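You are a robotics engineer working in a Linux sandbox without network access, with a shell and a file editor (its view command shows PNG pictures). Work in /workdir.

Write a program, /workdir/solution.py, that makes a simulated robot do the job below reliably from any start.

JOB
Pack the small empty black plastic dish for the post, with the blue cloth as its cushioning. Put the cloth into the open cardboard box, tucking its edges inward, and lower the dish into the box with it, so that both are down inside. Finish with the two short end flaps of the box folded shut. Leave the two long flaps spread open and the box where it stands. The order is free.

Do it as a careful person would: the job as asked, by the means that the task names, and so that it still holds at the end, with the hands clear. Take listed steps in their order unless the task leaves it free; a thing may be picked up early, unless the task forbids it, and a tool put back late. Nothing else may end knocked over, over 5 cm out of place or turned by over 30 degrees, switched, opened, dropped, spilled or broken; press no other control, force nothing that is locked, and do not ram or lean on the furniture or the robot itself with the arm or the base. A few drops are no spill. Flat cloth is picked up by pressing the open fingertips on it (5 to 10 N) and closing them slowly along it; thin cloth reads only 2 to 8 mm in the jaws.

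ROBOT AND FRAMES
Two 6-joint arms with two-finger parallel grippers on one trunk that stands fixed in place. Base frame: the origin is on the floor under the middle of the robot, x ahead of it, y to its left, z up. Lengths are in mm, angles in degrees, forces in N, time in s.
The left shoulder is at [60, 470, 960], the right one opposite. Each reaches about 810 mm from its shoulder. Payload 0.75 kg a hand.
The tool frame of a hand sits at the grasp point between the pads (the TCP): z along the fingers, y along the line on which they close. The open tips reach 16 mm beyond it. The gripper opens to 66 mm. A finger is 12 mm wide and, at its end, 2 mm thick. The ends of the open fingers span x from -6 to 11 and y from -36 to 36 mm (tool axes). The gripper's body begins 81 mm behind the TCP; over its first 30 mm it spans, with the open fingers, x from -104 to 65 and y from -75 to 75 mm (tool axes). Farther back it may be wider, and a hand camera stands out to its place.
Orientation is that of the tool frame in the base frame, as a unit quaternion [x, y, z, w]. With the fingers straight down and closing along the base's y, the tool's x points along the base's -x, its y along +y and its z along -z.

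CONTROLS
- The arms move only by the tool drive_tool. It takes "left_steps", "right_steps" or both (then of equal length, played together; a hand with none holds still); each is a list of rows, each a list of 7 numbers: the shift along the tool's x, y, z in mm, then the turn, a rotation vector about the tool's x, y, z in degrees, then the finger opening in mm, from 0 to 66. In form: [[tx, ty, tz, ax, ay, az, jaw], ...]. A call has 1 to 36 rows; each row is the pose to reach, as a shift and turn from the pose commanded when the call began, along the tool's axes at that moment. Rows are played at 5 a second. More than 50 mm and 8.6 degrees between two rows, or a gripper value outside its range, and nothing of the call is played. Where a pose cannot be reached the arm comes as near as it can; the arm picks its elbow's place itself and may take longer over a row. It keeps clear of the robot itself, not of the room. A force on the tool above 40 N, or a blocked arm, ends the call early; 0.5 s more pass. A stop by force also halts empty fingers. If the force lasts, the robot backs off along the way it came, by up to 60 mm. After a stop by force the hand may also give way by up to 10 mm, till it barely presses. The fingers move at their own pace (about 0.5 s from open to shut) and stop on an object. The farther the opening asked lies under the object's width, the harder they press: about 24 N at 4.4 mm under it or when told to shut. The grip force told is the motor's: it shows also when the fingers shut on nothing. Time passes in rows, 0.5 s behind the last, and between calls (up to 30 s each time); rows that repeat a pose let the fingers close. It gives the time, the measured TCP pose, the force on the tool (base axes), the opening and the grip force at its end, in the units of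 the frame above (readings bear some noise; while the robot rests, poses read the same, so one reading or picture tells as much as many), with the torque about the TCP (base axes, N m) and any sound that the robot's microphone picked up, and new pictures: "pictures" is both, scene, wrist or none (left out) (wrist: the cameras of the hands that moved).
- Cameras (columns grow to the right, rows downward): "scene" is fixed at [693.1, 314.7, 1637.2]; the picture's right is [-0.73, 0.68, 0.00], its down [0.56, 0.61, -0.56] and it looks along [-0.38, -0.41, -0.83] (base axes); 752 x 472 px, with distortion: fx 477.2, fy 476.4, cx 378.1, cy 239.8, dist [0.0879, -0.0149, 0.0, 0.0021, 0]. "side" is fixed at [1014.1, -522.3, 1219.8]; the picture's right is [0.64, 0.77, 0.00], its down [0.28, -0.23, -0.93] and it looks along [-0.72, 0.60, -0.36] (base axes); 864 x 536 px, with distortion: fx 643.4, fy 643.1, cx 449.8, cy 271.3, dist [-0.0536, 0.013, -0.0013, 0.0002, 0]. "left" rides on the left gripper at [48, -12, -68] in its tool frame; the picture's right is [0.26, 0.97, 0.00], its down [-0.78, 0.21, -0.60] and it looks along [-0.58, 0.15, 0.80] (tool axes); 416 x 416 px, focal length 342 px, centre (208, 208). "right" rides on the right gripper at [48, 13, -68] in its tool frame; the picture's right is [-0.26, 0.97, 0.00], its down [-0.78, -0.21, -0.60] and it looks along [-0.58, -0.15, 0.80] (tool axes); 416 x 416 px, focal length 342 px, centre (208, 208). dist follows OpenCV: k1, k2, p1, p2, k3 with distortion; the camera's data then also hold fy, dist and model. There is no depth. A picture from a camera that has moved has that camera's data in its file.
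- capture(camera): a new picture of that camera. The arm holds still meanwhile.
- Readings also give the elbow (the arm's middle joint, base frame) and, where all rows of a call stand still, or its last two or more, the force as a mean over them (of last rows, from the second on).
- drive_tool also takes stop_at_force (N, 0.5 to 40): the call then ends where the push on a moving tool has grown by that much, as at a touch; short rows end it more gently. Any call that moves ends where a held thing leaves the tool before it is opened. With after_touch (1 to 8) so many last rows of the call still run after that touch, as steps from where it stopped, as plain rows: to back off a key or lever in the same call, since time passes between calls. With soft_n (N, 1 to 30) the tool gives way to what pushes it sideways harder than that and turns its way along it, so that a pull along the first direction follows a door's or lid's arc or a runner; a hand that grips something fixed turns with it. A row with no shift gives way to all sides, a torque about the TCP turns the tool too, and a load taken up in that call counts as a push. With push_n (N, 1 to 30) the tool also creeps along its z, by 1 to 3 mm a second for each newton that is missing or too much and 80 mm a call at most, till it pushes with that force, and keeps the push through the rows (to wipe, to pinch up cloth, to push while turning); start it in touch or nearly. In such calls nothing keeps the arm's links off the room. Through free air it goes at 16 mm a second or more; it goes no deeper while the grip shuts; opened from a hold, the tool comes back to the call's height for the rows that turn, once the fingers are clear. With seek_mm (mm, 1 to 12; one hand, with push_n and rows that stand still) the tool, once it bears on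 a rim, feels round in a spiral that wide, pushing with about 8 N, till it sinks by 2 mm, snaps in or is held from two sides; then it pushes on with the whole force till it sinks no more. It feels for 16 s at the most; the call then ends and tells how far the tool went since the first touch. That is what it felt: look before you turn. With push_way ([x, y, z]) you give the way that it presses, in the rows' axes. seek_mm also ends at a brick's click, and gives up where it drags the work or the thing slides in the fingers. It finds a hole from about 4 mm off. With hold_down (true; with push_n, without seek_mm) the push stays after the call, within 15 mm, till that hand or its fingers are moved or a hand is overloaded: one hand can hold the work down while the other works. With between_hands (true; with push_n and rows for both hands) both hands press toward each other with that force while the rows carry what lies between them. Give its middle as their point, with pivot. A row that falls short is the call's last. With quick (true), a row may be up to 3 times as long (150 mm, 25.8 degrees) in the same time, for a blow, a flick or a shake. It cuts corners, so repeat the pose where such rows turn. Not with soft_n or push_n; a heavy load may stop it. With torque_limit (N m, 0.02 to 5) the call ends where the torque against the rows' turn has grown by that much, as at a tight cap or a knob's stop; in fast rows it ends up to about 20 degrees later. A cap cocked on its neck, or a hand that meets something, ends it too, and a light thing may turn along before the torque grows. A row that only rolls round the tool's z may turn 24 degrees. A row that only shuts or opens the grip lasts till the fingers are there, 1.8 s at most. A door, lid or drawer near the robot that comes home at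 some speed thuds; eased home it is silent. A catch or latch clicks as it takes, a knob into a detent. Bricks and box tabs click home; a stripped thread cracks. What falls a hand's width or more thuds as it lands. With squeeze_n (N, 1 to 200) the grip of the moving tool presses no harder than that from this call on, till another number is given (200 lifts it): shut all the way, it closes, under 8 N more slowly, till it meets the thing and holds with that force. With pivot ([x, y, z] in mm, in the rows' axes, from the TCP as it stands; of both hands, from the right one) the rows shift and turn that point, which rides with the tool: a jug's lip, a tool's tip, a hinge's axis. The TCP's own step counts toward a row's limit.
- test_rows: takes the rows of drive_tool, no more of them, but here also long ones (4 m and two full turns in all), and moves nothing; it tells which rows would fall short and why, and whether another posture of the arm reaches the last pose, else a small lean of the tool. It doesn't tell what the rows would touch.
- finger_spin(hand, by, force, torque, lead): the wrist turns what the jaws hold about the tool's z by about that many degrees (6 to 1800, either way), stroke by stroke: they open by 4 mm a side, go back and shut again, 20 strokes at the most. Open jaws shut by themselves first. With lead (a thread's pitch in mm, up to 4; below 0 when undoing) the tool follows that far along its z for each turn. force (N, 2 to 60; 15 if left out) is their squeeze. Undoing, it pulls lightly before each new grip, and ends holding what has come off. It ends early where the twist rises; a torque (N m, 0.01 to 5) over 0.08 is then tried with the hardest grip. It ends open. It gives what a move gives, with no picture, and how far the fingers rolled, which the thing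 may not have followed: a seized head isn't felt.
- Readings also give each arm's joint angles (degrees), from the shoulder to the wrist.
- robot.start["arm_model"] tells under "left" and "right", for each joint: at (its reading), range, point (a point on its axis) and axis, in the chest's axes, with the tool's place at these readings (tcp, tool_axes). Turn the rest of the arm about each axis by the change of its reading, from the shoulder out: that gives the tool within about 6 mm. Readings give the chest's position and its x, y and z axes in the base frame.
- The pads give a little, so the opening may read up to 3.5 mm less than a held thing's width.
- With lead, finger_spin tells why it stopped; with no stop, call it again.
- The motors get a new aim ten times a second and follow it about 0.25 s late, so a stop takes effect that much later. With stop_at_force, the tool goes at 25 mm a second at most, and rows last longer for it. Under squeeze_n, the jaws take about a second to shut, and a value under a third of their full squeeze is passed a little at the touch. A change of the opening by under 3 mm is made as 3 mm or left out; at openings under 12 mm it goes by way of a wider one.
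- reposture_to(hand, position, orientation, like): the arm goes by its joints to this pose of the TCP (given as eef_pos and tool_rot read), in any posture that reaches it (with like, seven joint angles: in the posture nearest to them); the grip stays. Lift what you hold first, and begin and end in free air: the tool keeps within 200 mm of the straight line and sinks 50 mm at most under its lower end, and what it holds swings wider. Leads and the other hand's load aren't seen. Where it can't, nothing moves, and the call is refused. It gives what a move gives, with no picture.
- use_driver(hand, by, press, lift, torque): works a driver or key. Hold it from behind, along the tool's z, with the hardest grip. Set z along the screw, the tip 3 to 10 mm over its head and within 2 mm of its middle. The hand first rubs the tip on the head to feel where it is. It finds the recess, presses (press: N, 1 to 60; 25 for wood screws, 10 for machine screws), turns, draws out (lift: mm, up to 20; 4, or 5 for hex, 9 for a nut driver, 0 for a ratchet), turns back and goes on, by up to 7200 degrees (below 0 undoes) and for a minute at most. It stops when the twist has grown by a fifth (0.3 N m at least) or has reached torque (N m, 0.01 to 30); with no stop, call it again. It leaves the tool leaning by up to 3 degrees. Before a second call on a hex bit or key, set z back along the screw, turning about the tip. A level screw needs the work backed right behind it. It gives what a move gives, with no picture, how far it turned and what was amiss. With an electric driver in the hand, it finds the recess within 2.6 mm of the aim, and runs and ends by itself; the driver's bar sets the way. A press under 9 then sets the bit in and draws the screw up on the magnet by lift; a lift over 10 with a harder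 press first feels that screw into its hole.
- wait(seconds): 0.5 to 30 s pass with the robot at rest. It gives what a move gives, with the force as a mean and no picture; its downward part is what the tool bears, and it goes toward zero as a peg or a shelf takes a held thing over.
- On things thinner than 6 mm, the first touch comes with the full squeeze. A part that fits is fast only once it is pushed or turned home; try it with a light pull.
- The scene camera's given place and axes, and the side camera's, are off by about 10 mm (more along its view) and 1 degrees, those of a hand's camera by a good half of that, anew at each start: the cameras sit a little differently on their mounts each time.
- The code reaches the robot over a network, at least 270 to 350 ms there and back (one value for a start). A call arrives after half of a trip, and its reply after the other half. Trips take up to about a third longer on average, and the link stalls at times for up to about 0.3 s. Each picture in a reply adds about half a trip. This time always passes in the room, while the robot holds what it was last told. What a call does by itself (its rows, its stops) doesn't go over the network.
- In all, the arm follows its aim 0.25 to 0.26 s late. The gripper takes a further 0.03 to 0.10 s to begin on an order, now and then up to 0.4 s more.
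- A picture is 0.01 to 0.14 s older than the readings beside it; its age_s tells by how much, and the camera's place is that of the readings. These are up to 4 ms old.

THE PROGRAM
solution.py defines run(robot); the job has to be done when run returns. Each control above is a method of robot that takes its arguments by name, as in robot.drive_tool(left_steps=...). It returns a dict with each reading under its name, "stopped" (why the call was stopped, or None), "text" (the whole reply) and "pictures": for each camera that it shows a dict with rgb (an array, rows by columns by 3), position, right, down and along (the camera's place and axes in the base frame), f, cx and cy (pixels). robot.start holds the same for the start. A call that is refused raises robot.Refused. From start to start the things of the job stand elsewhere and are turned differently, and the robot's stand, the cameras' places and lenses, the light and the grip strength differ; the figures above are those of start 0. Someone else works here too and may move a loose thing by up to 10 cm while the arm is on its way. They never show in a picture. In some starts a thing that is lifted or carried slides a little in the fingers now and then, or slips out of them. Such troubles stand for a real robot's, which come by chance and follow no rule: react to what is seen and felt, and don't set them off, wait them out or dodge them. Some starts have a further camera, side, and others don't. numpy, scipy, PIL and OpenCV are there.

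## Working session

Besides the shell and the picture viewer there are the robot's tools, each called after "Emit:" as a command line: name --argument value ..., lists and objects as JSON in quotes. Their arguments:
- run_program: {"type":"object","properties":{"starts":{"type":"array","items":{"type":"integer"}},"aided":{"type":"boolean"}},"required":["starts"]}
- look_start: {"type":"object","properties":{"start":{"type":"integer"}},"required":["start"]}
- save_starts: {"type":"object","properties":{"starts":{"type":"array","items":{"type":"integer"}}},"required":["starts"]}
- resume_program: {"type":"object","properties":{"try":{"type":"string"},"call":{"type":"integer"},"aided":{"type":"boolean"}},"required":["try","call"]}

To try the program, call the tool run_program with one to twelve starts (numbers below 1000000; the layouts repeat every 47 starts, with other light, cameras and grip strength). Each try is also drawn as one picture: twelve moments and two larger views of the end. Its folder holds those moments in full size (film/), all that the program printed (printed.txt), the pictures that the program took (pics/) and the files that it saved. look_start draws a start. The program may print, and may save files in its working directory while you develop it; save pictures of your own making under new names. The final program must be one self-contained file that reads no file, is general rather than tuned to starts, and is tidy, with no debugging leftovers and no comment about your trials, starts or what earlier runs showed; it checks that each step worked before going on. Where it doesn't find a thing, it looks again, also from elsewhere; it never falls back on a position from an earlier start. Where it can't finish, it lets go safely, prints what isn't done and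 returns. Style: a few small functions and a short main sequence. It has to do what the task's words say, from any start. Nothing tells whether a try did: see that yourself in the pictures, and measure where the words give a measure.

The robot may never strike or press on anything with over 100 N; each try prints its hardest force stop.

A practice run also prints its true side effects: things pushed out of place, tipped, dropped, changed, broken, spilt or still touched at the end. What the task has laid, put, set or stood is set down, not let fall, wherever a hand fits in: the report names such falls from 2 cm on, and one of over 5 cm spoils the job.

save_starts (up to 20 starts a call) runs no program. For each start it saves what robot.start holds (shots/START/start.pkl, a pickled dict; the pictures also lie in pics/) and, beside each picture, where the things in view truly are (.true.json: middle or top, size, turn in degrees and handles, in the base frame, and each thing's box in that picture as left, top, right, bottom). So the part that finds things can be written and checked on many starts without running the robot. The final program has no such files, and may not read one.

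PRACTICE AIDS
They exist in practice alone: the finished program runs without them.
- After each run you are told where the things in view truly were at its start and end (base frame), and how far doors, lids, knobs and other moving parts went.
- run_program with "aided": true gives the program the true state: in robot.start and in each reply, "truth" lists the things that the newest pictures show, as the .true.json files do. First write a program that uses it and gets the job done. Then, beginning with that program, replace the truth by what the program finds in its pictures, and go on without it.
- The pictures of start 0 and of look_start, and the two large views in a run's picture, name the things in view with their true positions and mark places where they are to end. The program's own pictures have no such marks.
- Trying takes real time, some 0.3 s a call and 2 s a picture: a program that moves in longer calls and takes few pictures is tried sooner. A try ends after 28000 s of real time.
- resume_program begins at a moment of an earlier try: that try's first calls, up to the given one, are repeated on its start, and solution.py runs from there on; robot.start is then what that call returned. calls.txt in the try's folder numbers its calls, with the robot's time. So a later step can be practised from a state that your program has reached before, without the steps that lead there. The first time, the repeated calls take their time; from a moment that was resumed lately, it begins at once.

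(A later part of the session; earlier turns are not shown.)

```bash
cd /workdir && cat dev/build.sh && wc -l src/*.py && cat src/p1.py src/p2.py
```

```text
#!/bin/bash
# usage: build.sh [extra files...]
cd /workdir && cat src/p1.py src/p2.py src/p2b.py src/p3.py src/p4.py src/p5.py "$@" > solution.py && python3 -m py_compile solution.py && wc -l solution.py
  137 src/p1.py
  126 src/p2.py
  111 src/p2b.py
  181 src/p3.py
  118 src/p4.py
  232 src/p5.py
  905 total
"""Pack the cloth and the dish into the cardboard box and fold its short flaps shut.

Lengths are in mm and angles in degrees. A pose is a 4 x 4 matrix.
"""
from contextlib import suppress
from functools import lru_cache, partial
from itertools import product

import cv2
import numpy as np
from numpy.linalg import inv, norm
from scipy.optimize import least_squares
from scipy.spatial import ConvexHull
from scipy.spatial.transform import Rotation

X, Y, Z = np.eye(3)
TABLE = 761.0                                   # height of the work top
TRAVEL = TABLE + 220                            # an empty hand clears everything here
BOX_X, BOX_Y, FLOOR, RIM = 101.0, 55.0, 6.0, 86.0   # inside of the box, from its foot
FLAP, FLAP_OPEN, FLAP_SHUT = 54.5, -30.0, 90.0  # length and angles from upright
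DISH_X, DISH_Y, DISH_Z, TAPER = 61.0, 39.0, 38.0, 10.0
CLOTH = 260.0                                   # its side
SHOULDERS = {"left": np.array([60.0, 470.0, 960.0]), "right": np.array([60.0, -470.0, 960.0])}
UPPER_ARM, FOREARM, HAND = 305.9, 300.0, 199.7
STRETCH = 583.0                                 # farthest from shoulder to wrist
TIP, WIDE = 16.0, 66.0                          # fingertips beyond the TCP, full opening


class Mishap(Exception):
    """Something went wrong that another attempt may put right."""


# Geometry

def shift(x=0.0, y=0.0, z=0.0):
    pose = np.eye(4)
    pose[:3, 3] = x, y, z
    return pose


def turn(axis, angle=1.0):
    pose = np.eye(4)
    pose[:3, :3] = cv2.Rodrigues(np.radians(np.multiply(axis, float(angle))))[0]
    return pose


def turn_vector(pose):
    return Rotation.from_matrix(pose[:3, :3]).as_rotvec(degrees=True)


def turned_in_place(pose, vector):
    return shift(*pose[:3, 3]) @ turn(vector) @ shift(*-pose[:3, 3]) @ pose


def on_table(x, y, yaw=0.0):
    return shift(x, y, TABLE) @ turn(Z, yaw)


def apply(pose, points):
    return np.asarray(points) @ pose[:3, :3].T + pose[:3, 3]


def bearing(vector):
    return np.degrees(np.arctan2(vector[1], vector[0]))


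DOWN = turn(Y, 180)                             # fingers straight down


# Shapes, each a list of convex point sets in the thing's own frame

def rectangle(x0, x1, y0, y1, z=0.0):
    return np.array([(x0, y0, z), (x1, y0, z), (x1, y1, z), (x0, y1, z)], float)


def hinge(end):
    """Frame of a short flap's hinge (end 0 or 180): y along it, x into the box, z up."""
    return turn(Z, end) @ shift(-BOX_X, 0, RIM)


def flap_plate(frame, angle, half_width):
    return apply(frame @ turn(Y, angle - 90), rectangle(0, FLAP, -half_width, half_width))


def box_plates(flaps):
    """Long flaps, short flaps at their angles (None leaves one out), walls and floor."""
    floor = rectangle(-BOX_X, BOX_X, -BOX_Y, BOX_Y, FLOOR)
    top = floor + (RIM - FLOOR) * Z
    longs = [flap_plate(turn(Z, side) @ shift(-BOX_Y, 0, RIM + 3), -80, BOX_X + 2) for side in (90, -90)]
    shorts = [flap_plate(hinge(end), angle, BOX_Y - 1) for end, angle in flaps.items() if angle is not None]
    walls = [(floor[i - 1], floor[i], top[i], top[i - 1]) for i in range(4)]
    return np.array(longs + shorts + walls + [floor])


def rounded(half_x, half_y, radius, z):
    angles = np.radians([quarter + a for quarter in (0, 90, 180, 270) for a in (1, 23, 45, 67, 89)])
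    arc = np.c_[np.cos(angles), np.sin(angles)]
    return np.c_[np.sign(arc) * (half_x - radius, half_y - radius) + radius * arc, np.full(len(arc), z)]


OPENING = [rectangle(-BOX_X, BOX_X, -BOX_Y, BOX_Y, RIM)]
DISH_SHAPE = [np.r_[rounded(DISH_X, DISH_Y, 16, DISH_Z), rounded(DISH_X - 8, DISH_Y - 8, 10, 0)]]
DISH_FLOOR = [rounded(DISH_X - 14, DISH_Y - 14, 8, 0)]      # glossy, so not always dark


def hand_shape(jaw):
    """Fingers, gripper body, both hand cameras and wrist, each between two rectangles."""
    parts = []
    for side in (1, -1):
        inner = side * jaw / 2
        root = rectangle(-18, 29, inner, inner + side * 24, -45)
        parts += [(rectangle(-4, 8, inner, inner + side * 3, TIP), root), (root, root - 34 * Z)]
    for outline, front, back in (((-22, 27, -75, 75), -79, -100), ((30, 66, -30, 30), -60, -100),
                                 ((-112, -25, -27, 27), -90, -135), ((-35, 35, -35, 35), -98, -222)):
        parts.append((rectangle(*outline, front), rectangle(*outline, back)))
    return [np.concatenate(part) for part in parts]


def along(start, end, spacing):
    return np.linspace(start, end, int(norm(end - start) / spacing) + 2)


def dotted(plates):
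    """Points all over some rectangular plates."""
    return np.concatenate([along(p, p + d - a, 8) for a, b, _, d in plates for p in along(a, b, 8)])


@lru_cache(maxsize=None)
def hand_planes(jaw):
    return np.array([ConvexHull(part).equations for part in hand_shape(jaw)]), np.concatenate(hand_shape(jaw))


def room(pose, jaw, obstacles):
    """How far the hand keeps from the obstacle points and from the table; negative in a collision."""
    planes, corners = hand_planes(jaw)
    gaps = planes[..., :3] @ apply(inv(pose), obstacles).T + planes[..., 3:]
    return min(gaps.max(axis=1).min(), apply(pose, corners[corners[:, 2] < 0])[:, 2].min() - TABLE)


# Seeing

CELL = 3.0
GRID = np.stack(np.broadcast_arrays(np.arange(90, 1000, CELL)[:, None], np.arange(-750, 750, CELL), TABLE), -1)
REACH = np.min([norm((GRID - shoulder)[..., :2], axis=2) for shoulder in SHOULDERS.values()], axis=0)


class View:
    """One picture, with the robot masked out, its colours balanced, and a view from above."""

    def __init__(self, picture, robot_shape):
        self.pose = shift(*picture["position"])
        axes = np.transpose([picture["right"], picture["down"], picture["along"]])
        self.pose[:3, :3] = Rotation.from_matrix(axes).as_matrix()
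        self.focal = np.array([picture["f"], picture.get("fy", picture["f"])])
        self.centre = np.array([picture["cx"], picture["cy"]]) - 0.5
        self.lens = picture.get("dist", np.zeros(5))
        logs = np.log(cv2.GaussianBlur(picture["rgb"].astype(np.float32), (0, 0), 1) + 10)
        self.light = logs.mean(axis=2)
        robot = self.silhouette(robot_shape) > 0
        self.free = 1 - cv2.dilate(np.uint8(robot), np.ones((31, 31)))
        grey = robot & (self.light <= np.median(self.light[robot])) if robot.any() else self.free > 0
        self.warmth = logs[..., 0] - logs[..., 2]
        self.warmth -= np.median(self.warmth[grey])

    def project(self, points, pose=None):
        """Pixels of these points; those behind the camera land far outside the picture."""
        local = apply(inv(self.pose if pose is None else pose), points)
        x, y = np.moveaxis(local[..., :2] / np.maximum(local[..., 2:], 1), -1, 0)
        k1, k2, p1, p2 = self.lens[:4]
        r2 = np.minimum(x * x + y * y, 1.5)
        gain = 1 + k1 * r2 + k2 * r2 * r2
        bent = np.stack([x * gain + 2 * p1 * x * y + p2 * (r2 + 2 * x * x),
                         y * gain + 2 * p2 * x * y + p1 * (r2 + 2 * y * y)], -1)
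        return np.where(local[..., 2:] > 1, np.clip(bent * self.focal + self.centre, -9999, 9999), -9999)

    def silhouette(self, shape):
        outlines = [self.project(part) for part in shape]
        return filled(self.light.shape, [pixels for pixels in outlines if (pixels > -9999).all()])

    def hide(self, shape):
        self.free = self.free * (1 - self.silhouette(shape))

    def sample(self, image, points):
        pixels = self.project(points).astype(np.float32)
        return cv2.remap(image.astype(np.float32), pixels, None, cv2.INTER_LINEAR)

    def from_above(self, image):
        """The image thrown on the table's cells, as far as the camera sees them steeply enough."""
        eye = self.pose[:3, 3]
        return self.sample(image, GRID) * (norm((GRID - eye)[..., :2], axis=2) < 2.5 * (eye[2] - TABLE))

    def card(self):
        return np.clip((self.warmth - 0.25) / 0.2, 0, 1)

    def blue(self):
        return np.clip((-self.warmth - 0.15) / 0.2, 0, 1)

    def dark(self):
        bright = np.percentile(self.light, 80)
        return np.clip((bright - 0.2 - self.light) / 0.7, 0, 1) * np.clip(1.5 - np.abs(self.warmth) / 0.15, 0, 1)


def filled(size, outlines):
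    mask = np.zeros(size, np.uint8)
    for outline in outlines:
        cv2.fillConvexPoly(mask, cv2.convexHull(np.int32(np.round(outline * 8))), 1, shift=3)
    return mask


def stencil(view, shape, hollow, pose):
    """The shape less its hollow, as the camera throws it on the table, and a ring around it."""
    eye = view.pose[:3, 3]

    def thrown(part):
        rays = apply(pose, part) - eye
        return (eye + rays * (TABLE - eye[2]) / rays[:, 2:] - pose[:3, 3])[:, 1::-1] / CELL

    half = int(min(np.abs(thrown(np.concatenate(shape))).max(), 200)) + 8
    body, hole = (filled((2 * half + 1,) * 2, [thrown(part) + half for part in parts]) for parts in (shape, hollow))
    ring = cv2.dilate(body, cv2.getStructuringElement(cv2.MORPH_ELLIPSE, (13, 13))) - body
    return body * (1 - hole), ring


def agreement(colour, seen, masks):
    """For each place: how clearly the colour fills the first mask and not the second (up to 1)."""
    stats = []
    for mask in masks:
        weight, total, squares = (cv2.filter2D(seen * colour ** power, -1, np.float32(mask) / max(mask.sum(), 1),
                                               borderType=cv2.BORDER_CONSTANT) for power in range(3))
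        weight = np.maximum(weight, 1e-3)
        stats.append((weight, total / weight, np.maximum(squares / weight - (total / weight) ** 2, 0)))
    (seen_in, mean_in, spread_in), (seen_out, mean_out, spread_out) = stats
    step = (mean_in - mean_out) / 2
    coverage = np.minimum(seen_in, seen_out)
    return step / np.sqrt(step ** 2 + (spread_in + spread_out) / 2 + 0.03) * np.minimum(coverage * 3, coverage ** 0.15)


def match(view, colour, shape, hollow, allowed, yaw=None):
    """Best score and pose for a shape of this colour; allowed weighs the cells of the table."""
    top, seen = view.from_above(colour), view.from_above(view.free)
    eye, points = view.pose[:3, 3], np.concatenate(shape)
    scale = (eye[2] - TABLE) / (eye[2] - TABLE - 0.7 * points[:, 2].max())
    lump = cv2.GaussianBlur(top * seen, (0, 0), norm(points[:, :2], axis=1).max() / CELL / 2) * allowed
    spot, score = GRID[np.unravel_index(lump.argmax(), lump.shape)][:2], 0.0
    for turns in (range(0, 180, 20), range(0, 180, 12), range(-6, 7, 3)) if yaw is None else [[0]] * 4:
        found = []
        for angle in np.add(turns, yaw or 0):
            scores = allowed * agreement(top, seen, stencil(view, shape, hollow, on_table(*spot, angle)))
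            found.append((scores.max(), angle, *GRID[np.unravel_index(scores.argmax(), scores.shape)][:2]))
        score, yaw, *place = max(found)
        spot = spot + (place - spot) / scale
    return score, on_table(*spot, yaw)


def largest_blob(mask, thinnest):
    solid = cv2.morphologyEx(np.uint8(mask), cv2.MORPH_OPEN, np.ones((thinnest, thinnest)))
    _, labels, stats, _ = cv2.connectedComponentsWithStats(solid)
    return (labels == np.r_[0, stats[1:, cv2.CC_STAT_AREA]].argmax()) & (solid > 0)


def blue_patch(view):
    """The cells of the table that the cloth covers."""
    return largest_blob((view.from_above(view.blue() * view.free) > 0.5) & (REACH < 980), 7)
```

```bash
cd /workdir && cat src/p2b.py src/p3.py
```

```text
def edge_strength(view, pixels, normals, offsets):
    """Change of brightness and colour across an edge, at offsets (pixels) along its normals."""
    def read(image, distances):
        spots = np.float32(pixels[:, None] + distances[:, None] * normals[:, None])
        return cv2.remap(np.float32(image), spots, None, cv2.INTER_LINEAR)

    steps = [read(image, offsets + 1) - read(image, offsets - 1) for image in (view.light, 2 * view.warmth)]
    return norm(steps, axis=0) * (read(cv2.erode(view.free, np.ones((5, 5)), borderValue=0), offsets) > 0.99)


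def edge_points(view, edges, plates, pose, camera):
    """Points on the edges that no plate hides, with their pixels and their normals in the picture."""
    runs = [along(a, b, 4) for a, b in edges]
    points = np.concatenate([(run[1:] + run[:-1]) / 2 for run in runs])
    pixels = view.project(apply(pose, points), camera)
    ahead = view.project(apply(pose, np.concatenate([run[1:] for run in runs])), camera) - pixels
    normals = ahead[:, ::-1] * (1, -1) / np.maximum(norm(ahead, axis=1, keepdims=True), 1e-6)
    seen = cv2.remap(view.free, np.float32(pixels[None]), None, cv2.INTER_NEAREST)[0] > 0
    rays = apply(inv(pose), camera[:3, 3]) - points
    for a, b, _, d in plates:
        to_plate = inv(np.array([b - a, d - a, np.cross(b - a, d - a)]))
        start, way = (points - a) @ to_plate, rays @ to_plate
        share = -start[:, 2] / (way[:, 2] + 1e-12)
        hit = (np.abs(start[:, :2] + share[:, None] * way[:, :2] - 0.5) < 0.51).all(axis=1)
        seen &= ~(hit & (share * norm(rays, axis=1) > 4))
    return points[seen], pixels[seen], normals[seen]


def corrected(pose, error):
    """The hand's true pose, given its read pose and the error of the reading (height and two tilts)."""
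    return shift(z=error[0]) @ turned_in_place(pose, [*error[1:], 0])


def fit_edges(view, edges, plates, pose, hand, error, doubt):
    """Fit a thing on the table, and the error of the hand's reading, to the edges in a wrist picture.

    Returns the pose, the error, and the share of the edges that the picture confirms.
    """
    mount = inv(corrected(hand, error)) @ view.pose
    guess = np.r_[pose[:2, 3], bearing(pose[:, 0]), error]

    def misses(trial):
        placed = view.project(apply(on_table(*trial[:3]), points), corrected(hand, trial[3:]) @ mount)
        return np.r_[((placed - targets) * normals).sum(axis=1), 4 * (trial[3:] - error) / doubt]

    for radius in (16, 12, 8, 6, 4, 3):
        camera = corrected(hand, guess[3:]) @ mount
        points, pixels, normals = edge_points(view, edges, plates, on_table(*guess[:3]), camera)
        if len(points) < 30:
            return pose, error, 0.0
        offsets = np.arange(-radius, radius + 0.1, 0.5)
        strength = edge_strength(view, pixels, normals, offsets)
        best = (strength * np.exp(-0.5 * (offsets / radius) ** 2)).argmax(axis=1)
        clear = strength.max(axis=1) > 0.05
        points, targets, normals = points[clear], (pixels + offsets[best, None] * normals)[clear], normals[clear]
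        scale = max(radius / 4, 0.8) ** 2
        weights = scale / (scale + misses(guess) ** 2) if radius < 16 else np.ones(len(points) + 3)
        weights[-3:] = 1
        guess = least_squares(lambda trial: np.sqrt(weights) * misses(trial), guess, method="trf").x
    view.pose = corrected(hand, guess[3:]) @ mount
    return on_table(*guess[:3]), guess[3:], np.sum(np.abs(misses(guess)[:-3]) < 2) / len(clear)


def sides(corners):
    return list(zip(corners, np.roll(corners, -1, axis=0)))


def box_edges(plates):
    return [edge for flap in plates[:-5] for edge in sides(flap)] + [wall[1:3] for wall in plates[-5:-1]]


def dish_edges(view, pose):
    outline = cv2.convexHull(np.float32(view.project(apply(pose, DISH_SHAPE[0]))), returnPoints=False)
    return sides(DISH_SHAPE[0][outline.ravel()])


def flap_angle(view, box, end, expected):
    """The angle at which a short flap shows as an even area with clear free edges."""
    def clarity(edges):
        _, pixels, normals = edge_points(view, edges, box_plates({}), box, view.pose)
        if len(pixels) < 6:
            return 0.0
        strength = edge_strength(view, pixels, normals, np.array([-0.7, 0.7])).mean(axis=1)
        return np.mean(strength / (strength + 0.15))

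    def support(angle):
        flap = flap_plate(hinge(end), angle, BOX_Y - 1)
        face = apply(box, dotted([0.75 * flap + 0.25 * flap.mean(axis=0)]))[None]
        light = view.sample(view.light, face)[view.sample(view.free, face) > 0.99]
        if len(light) < 8:
            return 0.0
        likelihood = 1 + 0.3 * np.exp(-((angle - expected) / 15) ** 2)
        return likelihood * (clarity(sides(flap)[1:2]) + clarity(sides(flap)[0:3:2])) / (1 + light.std() / 0.05)

    return max(range(-82, 93, 2), key=support)


def share_of_opening(view, box, colour):
    inside = view.silhouette(apply(box, OPENING)) * view.free > 0
    return colour[inside].mean()


def overhang(view, box, headroom):
    """The share of the cloth seen outside the box's opening, and where that is, in the box's frame."""
    cloth = largest_blob(view.blue() > 0.5, 3)
    inside = rectangle(-BOX_X - 5, BOX_X + 5, -BOX_Y - 5, BOX_Y + 5, RIM)
    outside = cloth & (view.silhouette([apply(box, np.r_[inside, inside + headroom * Z])]) == 0)
    points = dotted([rectangle(-BOX_X - 60, BOX_X + 60, -BOX_Y - 60, BOX_Y + 60, RIM + 5)])
    return outside.sum() / max(cloth.sum(), 1), points[view.sample(outside, apply(box, points)[None])[0] > 0.5]


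# Moving

class Arm:
    """One arm. Its callers speak of true poses; it allows for reading errors and joint friction."""

    def __init__(self, robot, side, readings):
        self.robot, self.side, self.readings = robot, side, readings
        self.shoulder, self.sign = SHOULDERS[side], np.sign(SHOULDERS[side][1])
        self.error, self.jaw, self.picked_at = np.zeros(3), WIDE, None
        self.lead = np.array([0, 1.0, -0.3, 0, 0, 0])
        self.resync()

    def reading(self, name):
        return self.readings[f"{self.side}_{name}"]

    def read_pose(self):
        pose = shift(*self.reading("eef_pos"))
        pose[:3, :3] = Rotation.from_quat(self.reading("tool_rot")).as_matrix()
        return pose

    def resync(self):
        """Take the readings as the place aimed at, and infer the command that holds the arm there."""
        self.aim = self.joints(self.read_pose())
        self.command = self.pose_at(self.aim + self.lead)

    def pose(self):
        return corrected(self.pose_at(self.aim), self.error)

    def distance(self, point):
        return norm((point - self.shoulder)[:2])

    def joints(self, pose):
        """Waist, rise of the upper arm, bend of the elbow and the three wrist angles."""
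        wrist = apply(pose, -HAND * Z) - self.shoulder
        span = min(norm(wrist), UPPER_ARM + FOREARM - 1)
        bend = np.arccos((span ** 2 - UPPER_ARM ** 2 - FOREARM ** 2) / (2 * UPPER_ARM * FOREARM))
        rise = np.arcsin(wrist[2] / norm(wrist)) + np.arcsin(FOREARM * np.sin(bend) / span)
        arm = [bearing(wrist), *np.degrees([rise, bend])]
        rest = turn(Y, arm[1] - arm[2]) @ turn(Z, -arm[0]) @ pose @ turn(Y, -90)
        return np.r_[arm, np.degrees([np.arctan2(rest[1, 0], -rest[2, 0]), np.arccos(rest[0, 0]),
                                      np.arctan2(rest[0, 1], rest[0, 2])])]

    def pose_at(self, joints):
        waist, rise, bend, twist, pitch, roll = joints
        elbow = shift(*self.shoulder) @ turn(Z, waist) @ turn(Y, -rise) @ shift(UPPER_ARM)
        wrist = elbow @ turn(Y, bend) @ shift(FOREARM) @ turn(X, twist) @ turn(Y, pitch)
        return wrist @ turn(X, roll) @ shift(HAND) @ turn(Y, 90)

    def strain(self, pose):
        """By how much this pose passes each of the arm's limits, roughly in mm."""
        wrist = apply(pose, -HAND * Z) - self.shoulder
        excess = max(norm(wrist) - STRETCH, 0)
        _, rise, _, twist, pitch, roll = self.joints(shift(*-excess * wrist / norm(wrist)) @ pose)
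        angles = 13 - rise, abs(twist) - 100, pitch - 120, 22 - pitch, abs(roll) - 145
        return np.r_[excess, 4 * np.maximum(angles, 0)]

    def eased(self, pose):
        """This pose with the fingers leaning outward just as far as the arm needs to reach it."""
        outward = turn(Z, bearing(pose[:3, 3] - self.shoulder))[:3, :3]
        span, back = ((vector @ outward)[::2] for vector in (pose[:3, 3] - self.shoulder, -HAND * pose[:3, 2]))
        cosine = ((STRETCH + 4) ** 2 - span @ span - HAND ** 2) / (2 * norm(span) * norm(back))
        lean = np.degrees(np.arccos(np.clip(cosine, -1, 1))) + bearing(span) - bearing(back) % 360
        return turned_in_place(pose, -max(lean, 0) * outward[:, 1])

    def facing(self, point, lean=0.0):
        """The hand at a point, leaning outward from the shoulder, its camera looking outward too."""
        return shift(*point) @ turn(Z, bearing(point - self.shoulder)) @ turn(Y, -lean) @ DOWN

    def shape(self):
        hand = self.read_pose()
        cube = 45 * np.array(list(product((-1, 1), repeat=3)))
        chain = [self.shoulder - 100 * Z, self.shoulder, self.reading("elbow"), apply(hand, -HAND * Z)]
        links = [np.r_[cube + a, cube + b] for a, b in zip(chain, chain[1:])]
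        return [apply(hand, part) for part in hand_shape(self.reading("opening"))] + links

    def drive(self, rows, **options):
        """Play rows; False if the robot stopped them early."""
        self.readings.update(self.robot.drive_tool(**{self.side + "_steps": rows}, **options))
        if self.readings["stopped"] or options:
            self.resync()
        if self.readings["stopped"]:
            self.command = self.read_pose()
        return not self.readings["stopped"]

    def follow(self, poses, jaw=None):
        """Go through closely spaced poses while the opening changes evenly to jaw."""
        jaws = np.linspace(self.jaw, self.jaw if jaw is None else jaw, len(poses) + 1)[1:]
        way, last = [], self.command
        for pose, self.jaw in zip(poses, jaws):
            joints = self.joints(corrected(self.eased(pose), -self.error))
            slack = (-0.1, 0.25, -0.9, 0, 0, 0), (0.1, 0.0049 * self.distance(pose[:3, 3]), 0.2, 0, 0, 0)
            self.lead, self.aim = np.clip(self.lead + 6 * (joints - self.aim), *slack), joints
            way += [(step, self.jaw) for step in between(last, self.pose_at(joints + self.lead), 49, 8.5)]
            last = way[-1][0]
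        for first in range(0, len(way), 36):
            steps = [(inv(self.command) @ pose, opening) for pose, opening in way[first:first + 36]]
            self.command = self.command @ steps[-1][0]
            if not self.drive([[*step[:3, 3], *turn_vector(step), opening] for step, opening in steps]):
                raise Mishap(self.readings["stopped"])
        miss = inv(self.read_pose()) @ self.pose_at(self.aim)
        if norm(miss[:3, 3]) > 30 or norm(turn_vector(miss)) > 10:
            self.resync()
            raise Mishap(f"the {self.side} hand did not arrive")

    def move(self, *poses, jaw=None, step=30):
        """Go straight from pose to pose."""
        poses = [self.pose(), *poses]
        self.follow([p for a, b in zip(poses, poses[1:]) for p in between(a, b, step, step / 5 + 1)], jaw)

    def travel(self, goal, height=TRAVEL, jaw=None):
        """Rise to a safe height, cross over with the wrist turning the way its joints allow, and descend."""
        start = self.pose()
        ends = [self.eased(shift(z=max(0, height - pose[2, 3])) @ pose) for pose in (start, goal)]
        first, last = (self.joints(pose) for pose in ends)
        count = int(max(norm((ends[1] - ends[0])[:3, 3]) / 40, norm((last - first)[[0, 3, 4, 5]]) / 7.5)) + 2
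        crossing = [self.pose_at(joints) for joints in np.linspace(first, last, count)]
        for pose, point in zip(crossing, np.linspace(ends[0][:3, 3], ends[1][:3, 3], count)):
            pose[:3, 3] = point
        self.follow(between(start, ends[0], 35, 7) + crossing[1:] + between(ends[1], goal, 35, 7), jaw)
        self.command = self.pose_at(self.joints(self.read_pose()) + self.lead)

    def reposture(self):
        """Go back by the joints to the posture that the arm started in."""
        position, orientation, like = (self.robot.start[f"{self.side}_{name}"] for name in ("eef_pos", "tool_rot", "joint angles"))
        with suppress(self.robot.Refused):
            self.readings.update(self.robot.reposture_to(hand=self.side, position=position, orientation=orientation, like=like))
        self.resync()

    def grip(self, jaw):
        self.jaw = jaw
        self.drive([[0, 0, 0, 0, 0, 0, jaw]] * 2)

    def press(self, force, jaws):
        """Press straight down for one row per opening."""
        self.jaw = jaws[-1]
        way = self.command[:3, :3].T @ -Z
        self.drive([[0, 0, 0, 0, 0, 0, jaw] for jaw in jaws], push_n=force, push_way=way.tolist())

    def holds(self):
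        return self.jaw == 0 and self.reading("opening") > 0.8

    def confirm_hold(self, name):
        if not self.holds():
            raise Mishap(f"the {name} is not in the fingers")

    def release(self, jaw):
        """Open a little and draw the fingers out."""
        self.picked_at = None
        self.grip(max(jaw, self.jaw))
        drawn = self.pose() @ shift(z=-40)
        self.move(drawn, shift(z=60) @ drawn, step=15)


def between(start, end, step, swing):
    """Poses on the straight way to end, at most step mm and swing degrees apart."""
    offset, vector = end[:3, 3] - start[:3, 3], turn_vector(end @ inv(start))
    count = int(max(norm(offset) / step, norm(vector) / swing)) + 1
    return [shift(*offset * share) @ turned_in_place(start, vector * share) for share in np.arange(1, count + 1) / count]


# Planning

def plan(ways, freedoms):
    """The best of several ways to do a step, as (arm, poses).

    A way is (arm, function). The function takes some numbers, each best at zero and about 1 for a
    tolerable deviation, and gives named stations: (pose, opening, obstacle points).
    """
    def faults(numbers, arm, way):
        stations = way(*numbers).values()
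        cramped = [12 - room(*station) for station in stations]
        strained = np.concatenate([arm.strain(pose) for pose, _, _ in stations])
        return np.r_[numbers, np.maximum(cramped, 0) / 3, strained / 3]

    results = []
    for arm, way in sorted(ways, key=lambda option: norm(faults(np.zeros(freedoms), *option)))[:12]:
        fit = least_squares(faults, np.zeros(freedoms), args=(arm, way), ftol=0.01, max_nfev=25)
        results.append((fit.cost, arm, {name: station[0] for name, station in way(*fit.x).items()}))
    return min(results, key=lambda result: result[0])[1:]
```

```bash
cd /workdir && cat src/p4.py src/p5.py dev/debug.py
```

```text
# Finding the things

class Bench:
    """The two arms, and where the things were last seen."""

    SIGHT = {"box": (RIM, 330), "dish": (DISH_Z, 260), "cloth": (0, 460)}   # height and distance of a look

    def __init__(self, robot):
        readings = dict(robot.start)
        self.robot, self.arms = robot, [Arm(robot, side, readings) for side in SHOULDERS]
        self.flaps = {0: FLAP_OPEN, 180: FLAP_OPEN}
        self.places = {}

    def view(self, arm=None):
        """A new picture from this arm's hand, or from the scene camera."""
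        camera = arm.side if arm else "scene"
        view = View(self.robot.capture(camera=camera)["pictures"][camera], [p for a in self.arms for p in a.shape()])
        if arm:
            view.pose = corrected(arm.read_pose(), arm.error) @ inv(arm.read_pose()) @ view.pose
        return view

    def obstacles(self, without=None):
        flaps = {end: angle for end, angle in self.flaps.items() if end != without}
        return apply(self.places["box"], dotted(box_plates(flaps)))

    def nearest_arm(self, *names):
        for name in names:
            if name not in self.places:
                self.search(name)
        return min(self.arms, key=lambda arm: max(arm.distance(self.places[name][:3, 3]) for name in names))

    def park(self, arm):
        rest = arm.facing(arm.shoulder + (220, -60 * arm.sign, 130))
        if norm((arm.pose() - rest)[:3, 3]) > 30:
            arm.travel(rest, jaw=WIDE)

    def clear_hands(self):
        """Put back what a hand still carries, let go, and take both hands out of the way."""
        for arm in self.arms:
            try:
                if arm.holds() and arm.picked_at is not None:
                    arm.travel(arm.picked_at)
                if arm.pose()[2, 3] < TRAVEL - 40:
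                    arm.release(20)
                self.park(arm)
            except (Mishap, self.robot.Refused):
                arm.reposture()

    def spot(self, view, name, within=None, yaw=None):
        """The thing's pose in this picture, or None. With within, only that near its last place."""
        if name != "box":
            view.hide(apply(self.places["box"], box_plates(self.flaps)))
        if name == "cloth":
            cells = GRID[blue_patch(view)]
            return shift(*cells.mean(axis=0)) if len(cells) * CELL ** 2 > 0.1 * CLOTH ** 2 else None
        allowed = REACH < 830
        if within:
            distance = norm(GRID - self.places[name][:3, 3], axis=2) / within
            allowed = (distance < 1) * (1 - 0.08 * distance)
        looks = (view.card(), box_plates(self.flaps), OPENING) if name == "box" else (view.dark(), DISH_SHAPE, DISH_FLOOR)
        score, pose = match(view, *looks, allowed, yaw)
        if name in self.places and pose[:, 0] @ self.places[name][:, 0] < 0:
            pose = pose @ turn(Z, 180)
        return pose if score > 0.55 else None

    def look_at(self, arm, point, distance):
        """Point the hand's camera at a place from the shoulder's side, and take a picture."""
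        for lean in range(0, 46, 2):
            pose = arm.facing(point, lean) @ shift(0.44 * distance - 48, -0.07 * distance * arm.sign, 68 - 0.89 * distance)
            pose[2, 3] = max(pose[2, 3], TRAVEL - 30)
            if not arm.strain(pose).any():
                break
        self.park(next(other for other in self.arms if other is not arm))
        arm.travel(pose, TRAVEL - 30, WIDE)
        return self.view(arm)

    def search(self, name):
        """Find a thing anywhere: in the scene picture, else by looking over the table with both hands."""
        def views():
            yield self.view()
            for arm in self.arms:
                self.park(arm)
            yield self.view()
            for angle, arm in product((30, 55, 5, -20), self.arms):
                point = apply(on_table(*arm.shoulder[:2], -angle * arm.sign), 540 * X)
                yield self.look_at(arm, point, 500)

        for view in views():
            pose = self.spot(view, name)
            if pose is not None:
                self.places[name] = pose
                return
        raise Mishap(f"the {name} was not found")

    def inspect(self, arm, name, along_it=0):
        """Measure a thing's pose from close by with this arm's camera, and return the picture."""
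        height, distance = self.SIGHT[name]
        for attempt in range(5):
            expected = self.places[name]
            view = self.look_at(arm, apply(expected, (along_it, 0, height)), distance + 15 * attempt)
            pose = self.spot(view, name, within=180)
            if pose is None:
                self.search(name)
                continue
            self.places[name] = pose
            if norm((pose - expected)[:3, 3]) < 60 and (name == "cloth" or self.refine(arm, view, name)):
                return view
        raise Mishap(f"the {name} could not be measured")

    def refine(self, arm, view, name):
        pose, plates = self.places[name], box_plates(self.flaps) if name == "box" else []
        edges, doubt = (box_edges(plates), (10, 3, 3)) if name == "box" else (dish_edges(view, pose), (2, 0.5, 0.5))
        pose, error, share = fit_edges(view, edges, plates, pose, arm.read_pose(), arm.error, doubt)
        if share > 0.5:
            self.places[name], arm.error = pose, error
        return share > 0.5


# The cloth

INSET, FACE = 25.0, 0
LAYING = (-50, 245), (15, 210), (50, 150), (75, 95), (75, 72)    # along the box and above its foot


def cloth_holds(view):
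    """For each edge of the cloth: a frame just inside its middle (x outward), and how low it hangs from there."""
    patch = blue_patch(view)
    corners = cv2.boxPoints(cv2.minAreaRect(np.float32(GRID[patch][:, :2])))
    solid = GRID[cv2.erode(np.uint8(patch | (view.from_above(view.free) < 1)), np.ones((9, 9))) > 0][:, :2]
    crumpled = max(1 - cv2.contourArea(corners) / CLOTH ** 2, 0)
    for a, b in sides(corners):
        outward = (a + b) / 2 - corners.mean(axis=0)
        wanted = (a + b) / 2 - INSET * outward / norm(outward)
        point = solid[norm(solid - wanted, axis=1).argmin()]
        yield on_table(*point, bearing(outward)), norm(corners - point, axis=1).max() + crumpled * CLOTH / 2


def cloth_ways(bench, arm, holds):
    """Pinch the cloth at an edge and lay it out along the box: that makes the flattest bed."""
    obstacles = bench.obstacles()

    def way(hold, hang, flip, end, y, skew, lean, pitch, tilt):
        pinch = hold @ shift(0, 15 * y, 3) @ turn(Z, flip + 15 * skew) @ turn(Y, 25 * lean) @ DOWN @ shift(z=-TIP)
        lane, hand = bench.places["box"] @ turn(Z, end), turn([15 * tilt, 15 * pitch, 0]) @ turn(Z, flip + FACE) @ DOWN
        return {"pinch": (pinch, WIDE, obstacles), "laid": (lane @ shift(75, 0, 72) @ hand, 20, obstacles),
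                "high": (arm.eased(lane @ shift(-40, 0, RIM + hang + 35) @ hand), 0, obstacles)}

    return [(arm, partial(way, *hold, flip, end)) for hold, flip, end in product(holds, (0, 180), (0, 180))]


def lay_cloth(bench):
    arm = bench.nearest_arm("box", "cloth")
    bench.inspect(arm, "box")
    _, poses = plan(cloth_ways(bench, arm, list(cloth_holds(bench.inspect(arm, "cloth")))), 5)
    pinch, laid = poses["pinch"], poses["laid"]
    arm.travel(shift(z=70) @ pinch)
    arm.move(shift(z=8) @ pinch)
    arm.press(7, [WIDE] * 10 + list(np.linspace(62, 0, 16)) + [0, 0])
    arm.grip(0)
    arm.confirm_hold("cloth")
    arm.picked_at = shift(z=20) @ pinch
    lane = bench.places["box"] @ turn(Z, 0 if apply(inv(bench.places["box"]), laid[:3, 3])[0] > 0 else 180)

    def at(x, y, z):
        return shift(*apply(lane, (x, y, z)) - laid[:3, 3]) @ laid

    high = poses["high"][2, 3] - TABLE
    arm.travel(at(-40, 0, high), TABLE + high + 25)
    arm.confirm_hold("cloth")
    arm.move(*(at(-40, y, high - 80) for y in (0, 60, -60, 0)), at(-100, 0, high - RIM - 30), step=25)
    arm.move(*(at(x, 0, min(z, high - RIM - 55)) for x, z in LAYING), step=20)
    arm.release(20)


def tuck_ways(bench, point):
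    """Push the cloth down along the inside of the wall that it hangs over."""
    obstacles, inside = bench.obstacles(), np.clip(point[:2], (25 - BOX_X, 22 - BOX_Y), (BOX_X - 25, BOX_Y - 22))

    def way(arm, yaw, pitch, tilt):
        down = bench.places["box"] @ shift(*inside, FLOOR + 22) @ turn([12 * tilt, 12 * pitch, 0]) @ turn(Z, yaw) @ DOWN
        return {"down": (down @ shift(z=-TIP), 0, obstacles), "above": (arm.eased(down @ shift(z=-140)), 0, obstacles)}

    return [(choice[0], partial(way, *choice)) for choice in product(bench.arms, range(0, 360, 90))]


def tuck_cloth(bench):
    """Tuck in whatever hangs over the rim."""
    arm = bench.nearest_arm("box")
    for _ in range(4):
        _, points = overhang(bench.inspect(arm, "box"), bench.places["box"], 15)
        if len(points) < 3:
            return
        farthest = points[(np.abs(points[:, :2]) - (BOX_X, BOX_Y)).max(axis=1).argmax()]
        _, poses = plan([way for way in tuck_ways(bench, farthest) if way[0] is arm], 2)
        arm.travel(poses["above"], jaw=0)
        arm.move(poses["down"], poses["above"], step=12)


def cloth_in_box(bench):
    """The share of the cloth that is seen inside the box."""
    view, box = bench.inspect(bench.nearest_arm("box"), "box"), bench.places["box"]
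    return 1 - overhang(view, box, 25)[0] if share_of_opening(view, box, view.blue()) > 0.1 else 0.0


def pack_cloth(bench):
    if cloth_in_box(bench) < 0.5:
        lay_cloth(bench)
    tuck_cloth(bench)
    if cloth_in_box(bench) < 0.95:
        raise Mishap("the cloth is not all in the box")


# The dish

def dish_ways(bench, arms):
    """Pinch one of the dish's walls so that the same hand can also set it down in the box."""
    box, dish, obstacles = bench.places["box"], bench.places["dish"], bench.obstacles()

    def way(arm, wall, flip, yaw, lean, tilt, x, y, pitch, roll, skew):
        rim = turn(Z, wall) @ shift((DISH_Y if wall % 180 else DISH_X) - 3.5, 0, DISH_Z - 5)
        hand = turn(X, 15 * lean) @ DOWN @ turn(Z, flip)
        pinch = dish @ rim @ turn(Y, TAPER + 8 * tilt) @ hand
        seat = box @ shift(8 * x, 4 * y, FLOOR + 16) @ turn([7 * roll, 7 * pitch, 4 * skew]) @ turn(Z, yaw)
        seated = seat @ rim @ turn(Y, TAPER) @ hand
        return {"above": (arm.eased(pinch @ shift(z=-55)), 44, obstacles), "pinch": (pinch, 44, obstacles),
                "over": (arm.eased(shift(z=45) @ seated), 4, obstacles), "seated": (seated, 14, obstacles)}

    return [(choice[0], partial(way, *choice)) for choice in product(arms, (0, 90, 180, 270), (90, -90), (0, 180))]


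def lower_dish(bench):
    bench.search("dish")
    arm, _ = plan(dish_ways(bench, bench.arms), 7)
    bench.inspect(arm, "box")
    bench.inspect(arm, "dish")
    _, poses = plan(dish_ways(bench, [arm]), 7)
    arm.travel(poses["above"], TRAVEL - 30)
    expected = bench.places["dish"]
    seen = bench.spot(bench.view(arm), "dish", within=100, yaw=bearing(expected[:, 0]))
    if seen is None or norm((seen - expected)[:3, 3]) > 25:
        raise Mishap("the dish is no longer under the hand")
    pinch = shift(*(seen - expected)[:3, 3]) @ poses["pinch"]
    arm.move(pinch @ shift(z=-35), pinch, jaw=44, step=15)
    arm.grip(0)
    arm.confirm_hold("dish")
    arm.picked_at = pinch
    arm.move(shift(z=50) @ pinch, step=15)
    arm.travel(shift(z=125) @ poses["seated"], TRAVEL - 30)
    arm.confirm_hold("dish")
    arm.move(poses["seated"], step=12)
    arm.release(14)


def dish_in_box(bench):
    view = bench.inspect(bench.nearest_arm("box"), "box")
    return share_of_opening(view, bench.places["box"], np.abs(view.warmth) < 0.18) > 0.22


def pack_dish(bench):
    if not dish_in_box(bench):
        lower_dish(bench)
    if not dish_in_box(bench):
        raise Mishap("the dish is not in the box")


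# The flaps

def on_flap(frame, angle, radius, side, hand):
    """The fingertips at a radius along the flap, pointing at its hinge; side is toward its outer face."""
    return frame @ turn(Y, angle) @ shift(-side, 0, radius) @ hand @ shift(z=-TIP)


def flap_ways(bench, arms, end):
    """Pinch the flap and turn it well past upright, since a mere push would slide the light box; then press it."""
    frame, obstacles, angle = bench.places["box"] @ hinge(end), bench.obstacles(without=end), bench.flaps[end]

    def way(arm, flip, lean, first, last, y):
        at, hand = frame @ shift(y=12 * y), turn(X, 15 * lean) @ DOWN @ turn(Z, flip)
        start, stop = min(angle + 30, 0) + 12 * first, 42 + 5 * last
        side = 0.68 * FLAP * np.sin(np.radians(start - angle))
        return {"above": (arm.eased(on_flap(at, start, 70, side, hand)), WIDE, obstacles),
                "astride": (on_flap(at, start, 16, side, hand), WIDE, obstacles),
                "pinched": (on_flap(at, start, 16, 0, hand), 0, obstacles),
                "halfway": (on_flap(at, (start + stop) / 2, 16, 0, hand), 0, obstacles),
                "turned": (on_flap(at, stop, 16, 0, hand), 0, obstacles),
                "drawn": (arm.eased(on_flap(at, stop, 75, 6, hand)), 20, obstacles),
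                "pressed": (at @ shift(34, 0, 1) @ turn(Y, 12 * first) @ hand @ shift(z=-TIP), 0, obstacles)}

    return [(choice[0], partial(way, *choice)) for choice in product(arms, (90, -90))]


def measure_flap(bench, arm, end):
    view = bench.inspect(arm, "box", along_it=hinge(end)[0, 3] * 0.7)
    bench.flaps[end] = flap_angle(view, bench.places["box"], end, bench.flaps[end])
    return bench.flaps[end]


def fold_flap(bench, end):
    """Fold a short flap, unless it is shut already; True if it then is."""
    arm, _ = plan(flap_ways(bench, bench.arms, end), 4)
    if measure_flap(bench, arm, end) > FLAP_SHUT - 8:
        return True
    _, poses = plan(flap_ways(bench, [arm], end), 4)
    if bench.flaps[end] < 35:
        arm.travel(poses["above"])
        arm.move(poses["astride"], step=15)
        arm.move(poses["pinched"], jaw=0, step=2)
        arm.confirm_hold("flap")
        arm.move(poses["halfway"], poses["turned"], step=20)
        arm.grip(20)
        arm.move(poses["drawn"], step=15)
    axes = (bench.places["box"] @ hinge(end))[:3, :3]
    over, *down, up = (shift(*axes @ (u, 0, w)) @ poses["pressed"] for u, w in ((-14, 74), (-14, 29), (-4, 15), (0, 2), (0, 70)))
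    arm.travel(over, over[2, 3] if bench.flaps[end] < 35 else TRAVEL, jaw=0)
    arm.move(*down, step=10)
    arm.press(3, [0] * 6)
    arm.move(up)
    bench.flaps[end] = FLAP_SHUT
    return measure_flap(bench, arm, end) > FLAP_SHUT - 8


def fold_flaps(bench):
    if not all([fold_flap(bench, end) for end in bench.flaps]):
        raise Mishap("a short flap is not shut")


# The job

def persist(bench, step):
    """Try a step a few times over; True once it has worked."""
    for _ in range(4):
        try:
            step(bench)
            return True
        except (Mishap, bench.robot.Refused) as trouble:
            print(f"Trouble: {trouble}")
            bench.clear_hands()
    return False


def run(robot):
    bench = Bench(robot)
    to_do = [("putting the cloth into the box", pack_cloth), ("lowering the dish into the box", pack_dish),
             ("folding the short flaps shut", fold_flaps)]
    while to_do and persist(bench, to_do[0][1]):
        del to_do[0]
    bench.clear_hands()
    print("Not done: " + ", ".join(name for name, _ in to_do) if to_do else "Packed.")


# ---- development hooks ----
import time as _time, pickle as _pickle, sys as _sys, traceback as _tb
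np.set_printoptions(precision=1, suppress=True, linewidth=200)
_T, _t0, _n, _LOG, _J = {}, _time.time(), [0], [], []
_SNAP = globals().get("_SNAP", ())
def _take(rep):
    for t in rep.get("truth") or []: _T[t["name"]] = t
def _tell():
    if "open cardboard box" not in _T: return
    b, d, c = _T["open cardboard box"], _T.get("small plastic tub"), _T.get("wiping cloth")
    B = inv(on_table(*b["centre"][:2], b["yaw"]))
    print("      TRUE box", b["centre"], b["yaw"], b["tilt"], "flaps", [_T[n + " box flap"]["now"] for n in ("left", "right", "front", "rear")],
          d and ("dish", d["centre"], str(apply(B, d["centre"])), (d["yaw"] - b["yaw"]) % 180 - 90, d["tilt"], d["foot_top_z"]),
          c and ("cloth", str(apply(B, c["centre"])), c["top_z"], str(apply(B, c["own_corners"]).round().astype(int).tolist())))
class _Spy:
    def __init__(s, robot): s.r, s.start, s.Refused = robot, robot.start, robot.Refused; _take(robot.start)
    def __getattr__(s, name):
        def call(**kw):
            rep = getattr(s.r, name)(**kw); _take(rep); _n[0] += 1
            if rep.get("stopped") or "push_n" in kw: print("   TEXT", [l for l in rep["text"].split("\n") if not l.startswith(("left_", "right_", "chest", "t:", "truth"))])
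            return rep
        return call
def _where():
    f = _sys._getframe(2); names = []
    while f:
        if f.f_code.co_name not in ("follow", "run", "_run", "<module>", "make_way") and f.f_globals is globals() and not f.f_code.co_name.startswith("_"): names.append(f.f_code.co_name)
        f = f.f_back
    return names
_drive = Arm.drive
def _drive2(s, rows, **kw):
    aim, cmd = s.pose_at(s.aim), s.command
    ok = _drive(s, rows, **kw); w = _where(); r = s.read_pose()
    _J.append((s.side, w, s.joints(cmd), s.joints(r), s.joints(aim), s.lead.copy()))
    print(f"#{_n[0]} {s.side[0]} {'<'.join(w[:2])} t={s.readings['t']:.0f}/{_time.time()-_t0:.0f} at={aim[:3,3].round()} err={r[:3,3]-aim[:3,3]} F={np.round(s.reading('force'))} jaw={s.reading('opening')}/{s.reading('grasp_force')}", "" if ok else "STOP " + str(s.readings["stopped"]))
    if set(w[:2]) & set(_SNAP):
        s.robot.capture(camera="side" if "side" in s.robot.start["pictures"] else "scene"); _tell()
    return ok
Arm.drive = _drive2
_view = Bench.view
def _view2(s, arm=None):
    v = _view(s, arm); v.tag = f"{_n[0]:03d}_{arm.side if arm else 'scene'}"; return v
Bench.view = _view2
_vinit = View.__init__
def _vinit2(s, pic, shape): _vinit(s, pic, shape); s.pic, s.shape0 = pic, shape
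View.__init__ = _vinit2
_match = match
def match(view, colour, shape, *a):
    sc, p = _match(view, colour, shape, *a); print(f"   match {view.tag} {len(shape)}x{len(shape[0])} score={sc:.2f} at={p[:2,3]} yaw={bearing(p[:,0]):.0f}"); return sc, p
_fit = fit_edges
def fit_edges(view, edges, plates, pose, hand, error, doubt):
    _LOG.append(dict(tag=view.tag, pic=view.pic, shape=view.shape0, hand=hand, error=error, pose=pose, box=len(plates) > 0, truth=dict(_T)))
    p, e, sh = _fit(view, edges, plates, pose, hand, error, doubt)
    _LOG[-1].update(fit=p, cam=view.pose)
    print(f"   fit {view.tag} at={p[:2,3]} yaw={bearing(p[:,0]):.1f} error={e} share={sh:.2f}", [flap_angle(view, p, end) for end in (0, 180)] if len(plates) else ""); _tell()
    im = cv2.resize(view.pic["rgb"][..., ::-1], None, fx=1.5, fy=1.5)
    for u in edge_points(view, edges, plates, p, view.pose)[1]: cv2.circle(im, tuple(np.int32((u + .5) * 1.5)), 1, (0, 0, 255), -1)
    cv2.imwrite(f"fit_{view.tag}.png", im)
    return p, e, sh
_plan = plan
def plan(ways, n):
    r = _plan(ways, n); print("   plan cost %.1f %s" % (r[0], r[1].side), {k: "%s %d" % (p[:3, 3].round(), np.degrees(np.arccos(-p[2, 2]))) for k, p in r[2].items() if k in ("pinch", "laid", "seated", "astride", "turned")}); return r
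_run = run
def run(robot):
    try: _run(_Spy(robot))
    except Exception: _tb.print_exc(file=_sys.stdout)
    finally: _pickle.dump((_LOG, _J), open("log.pkl", "wb"))
```

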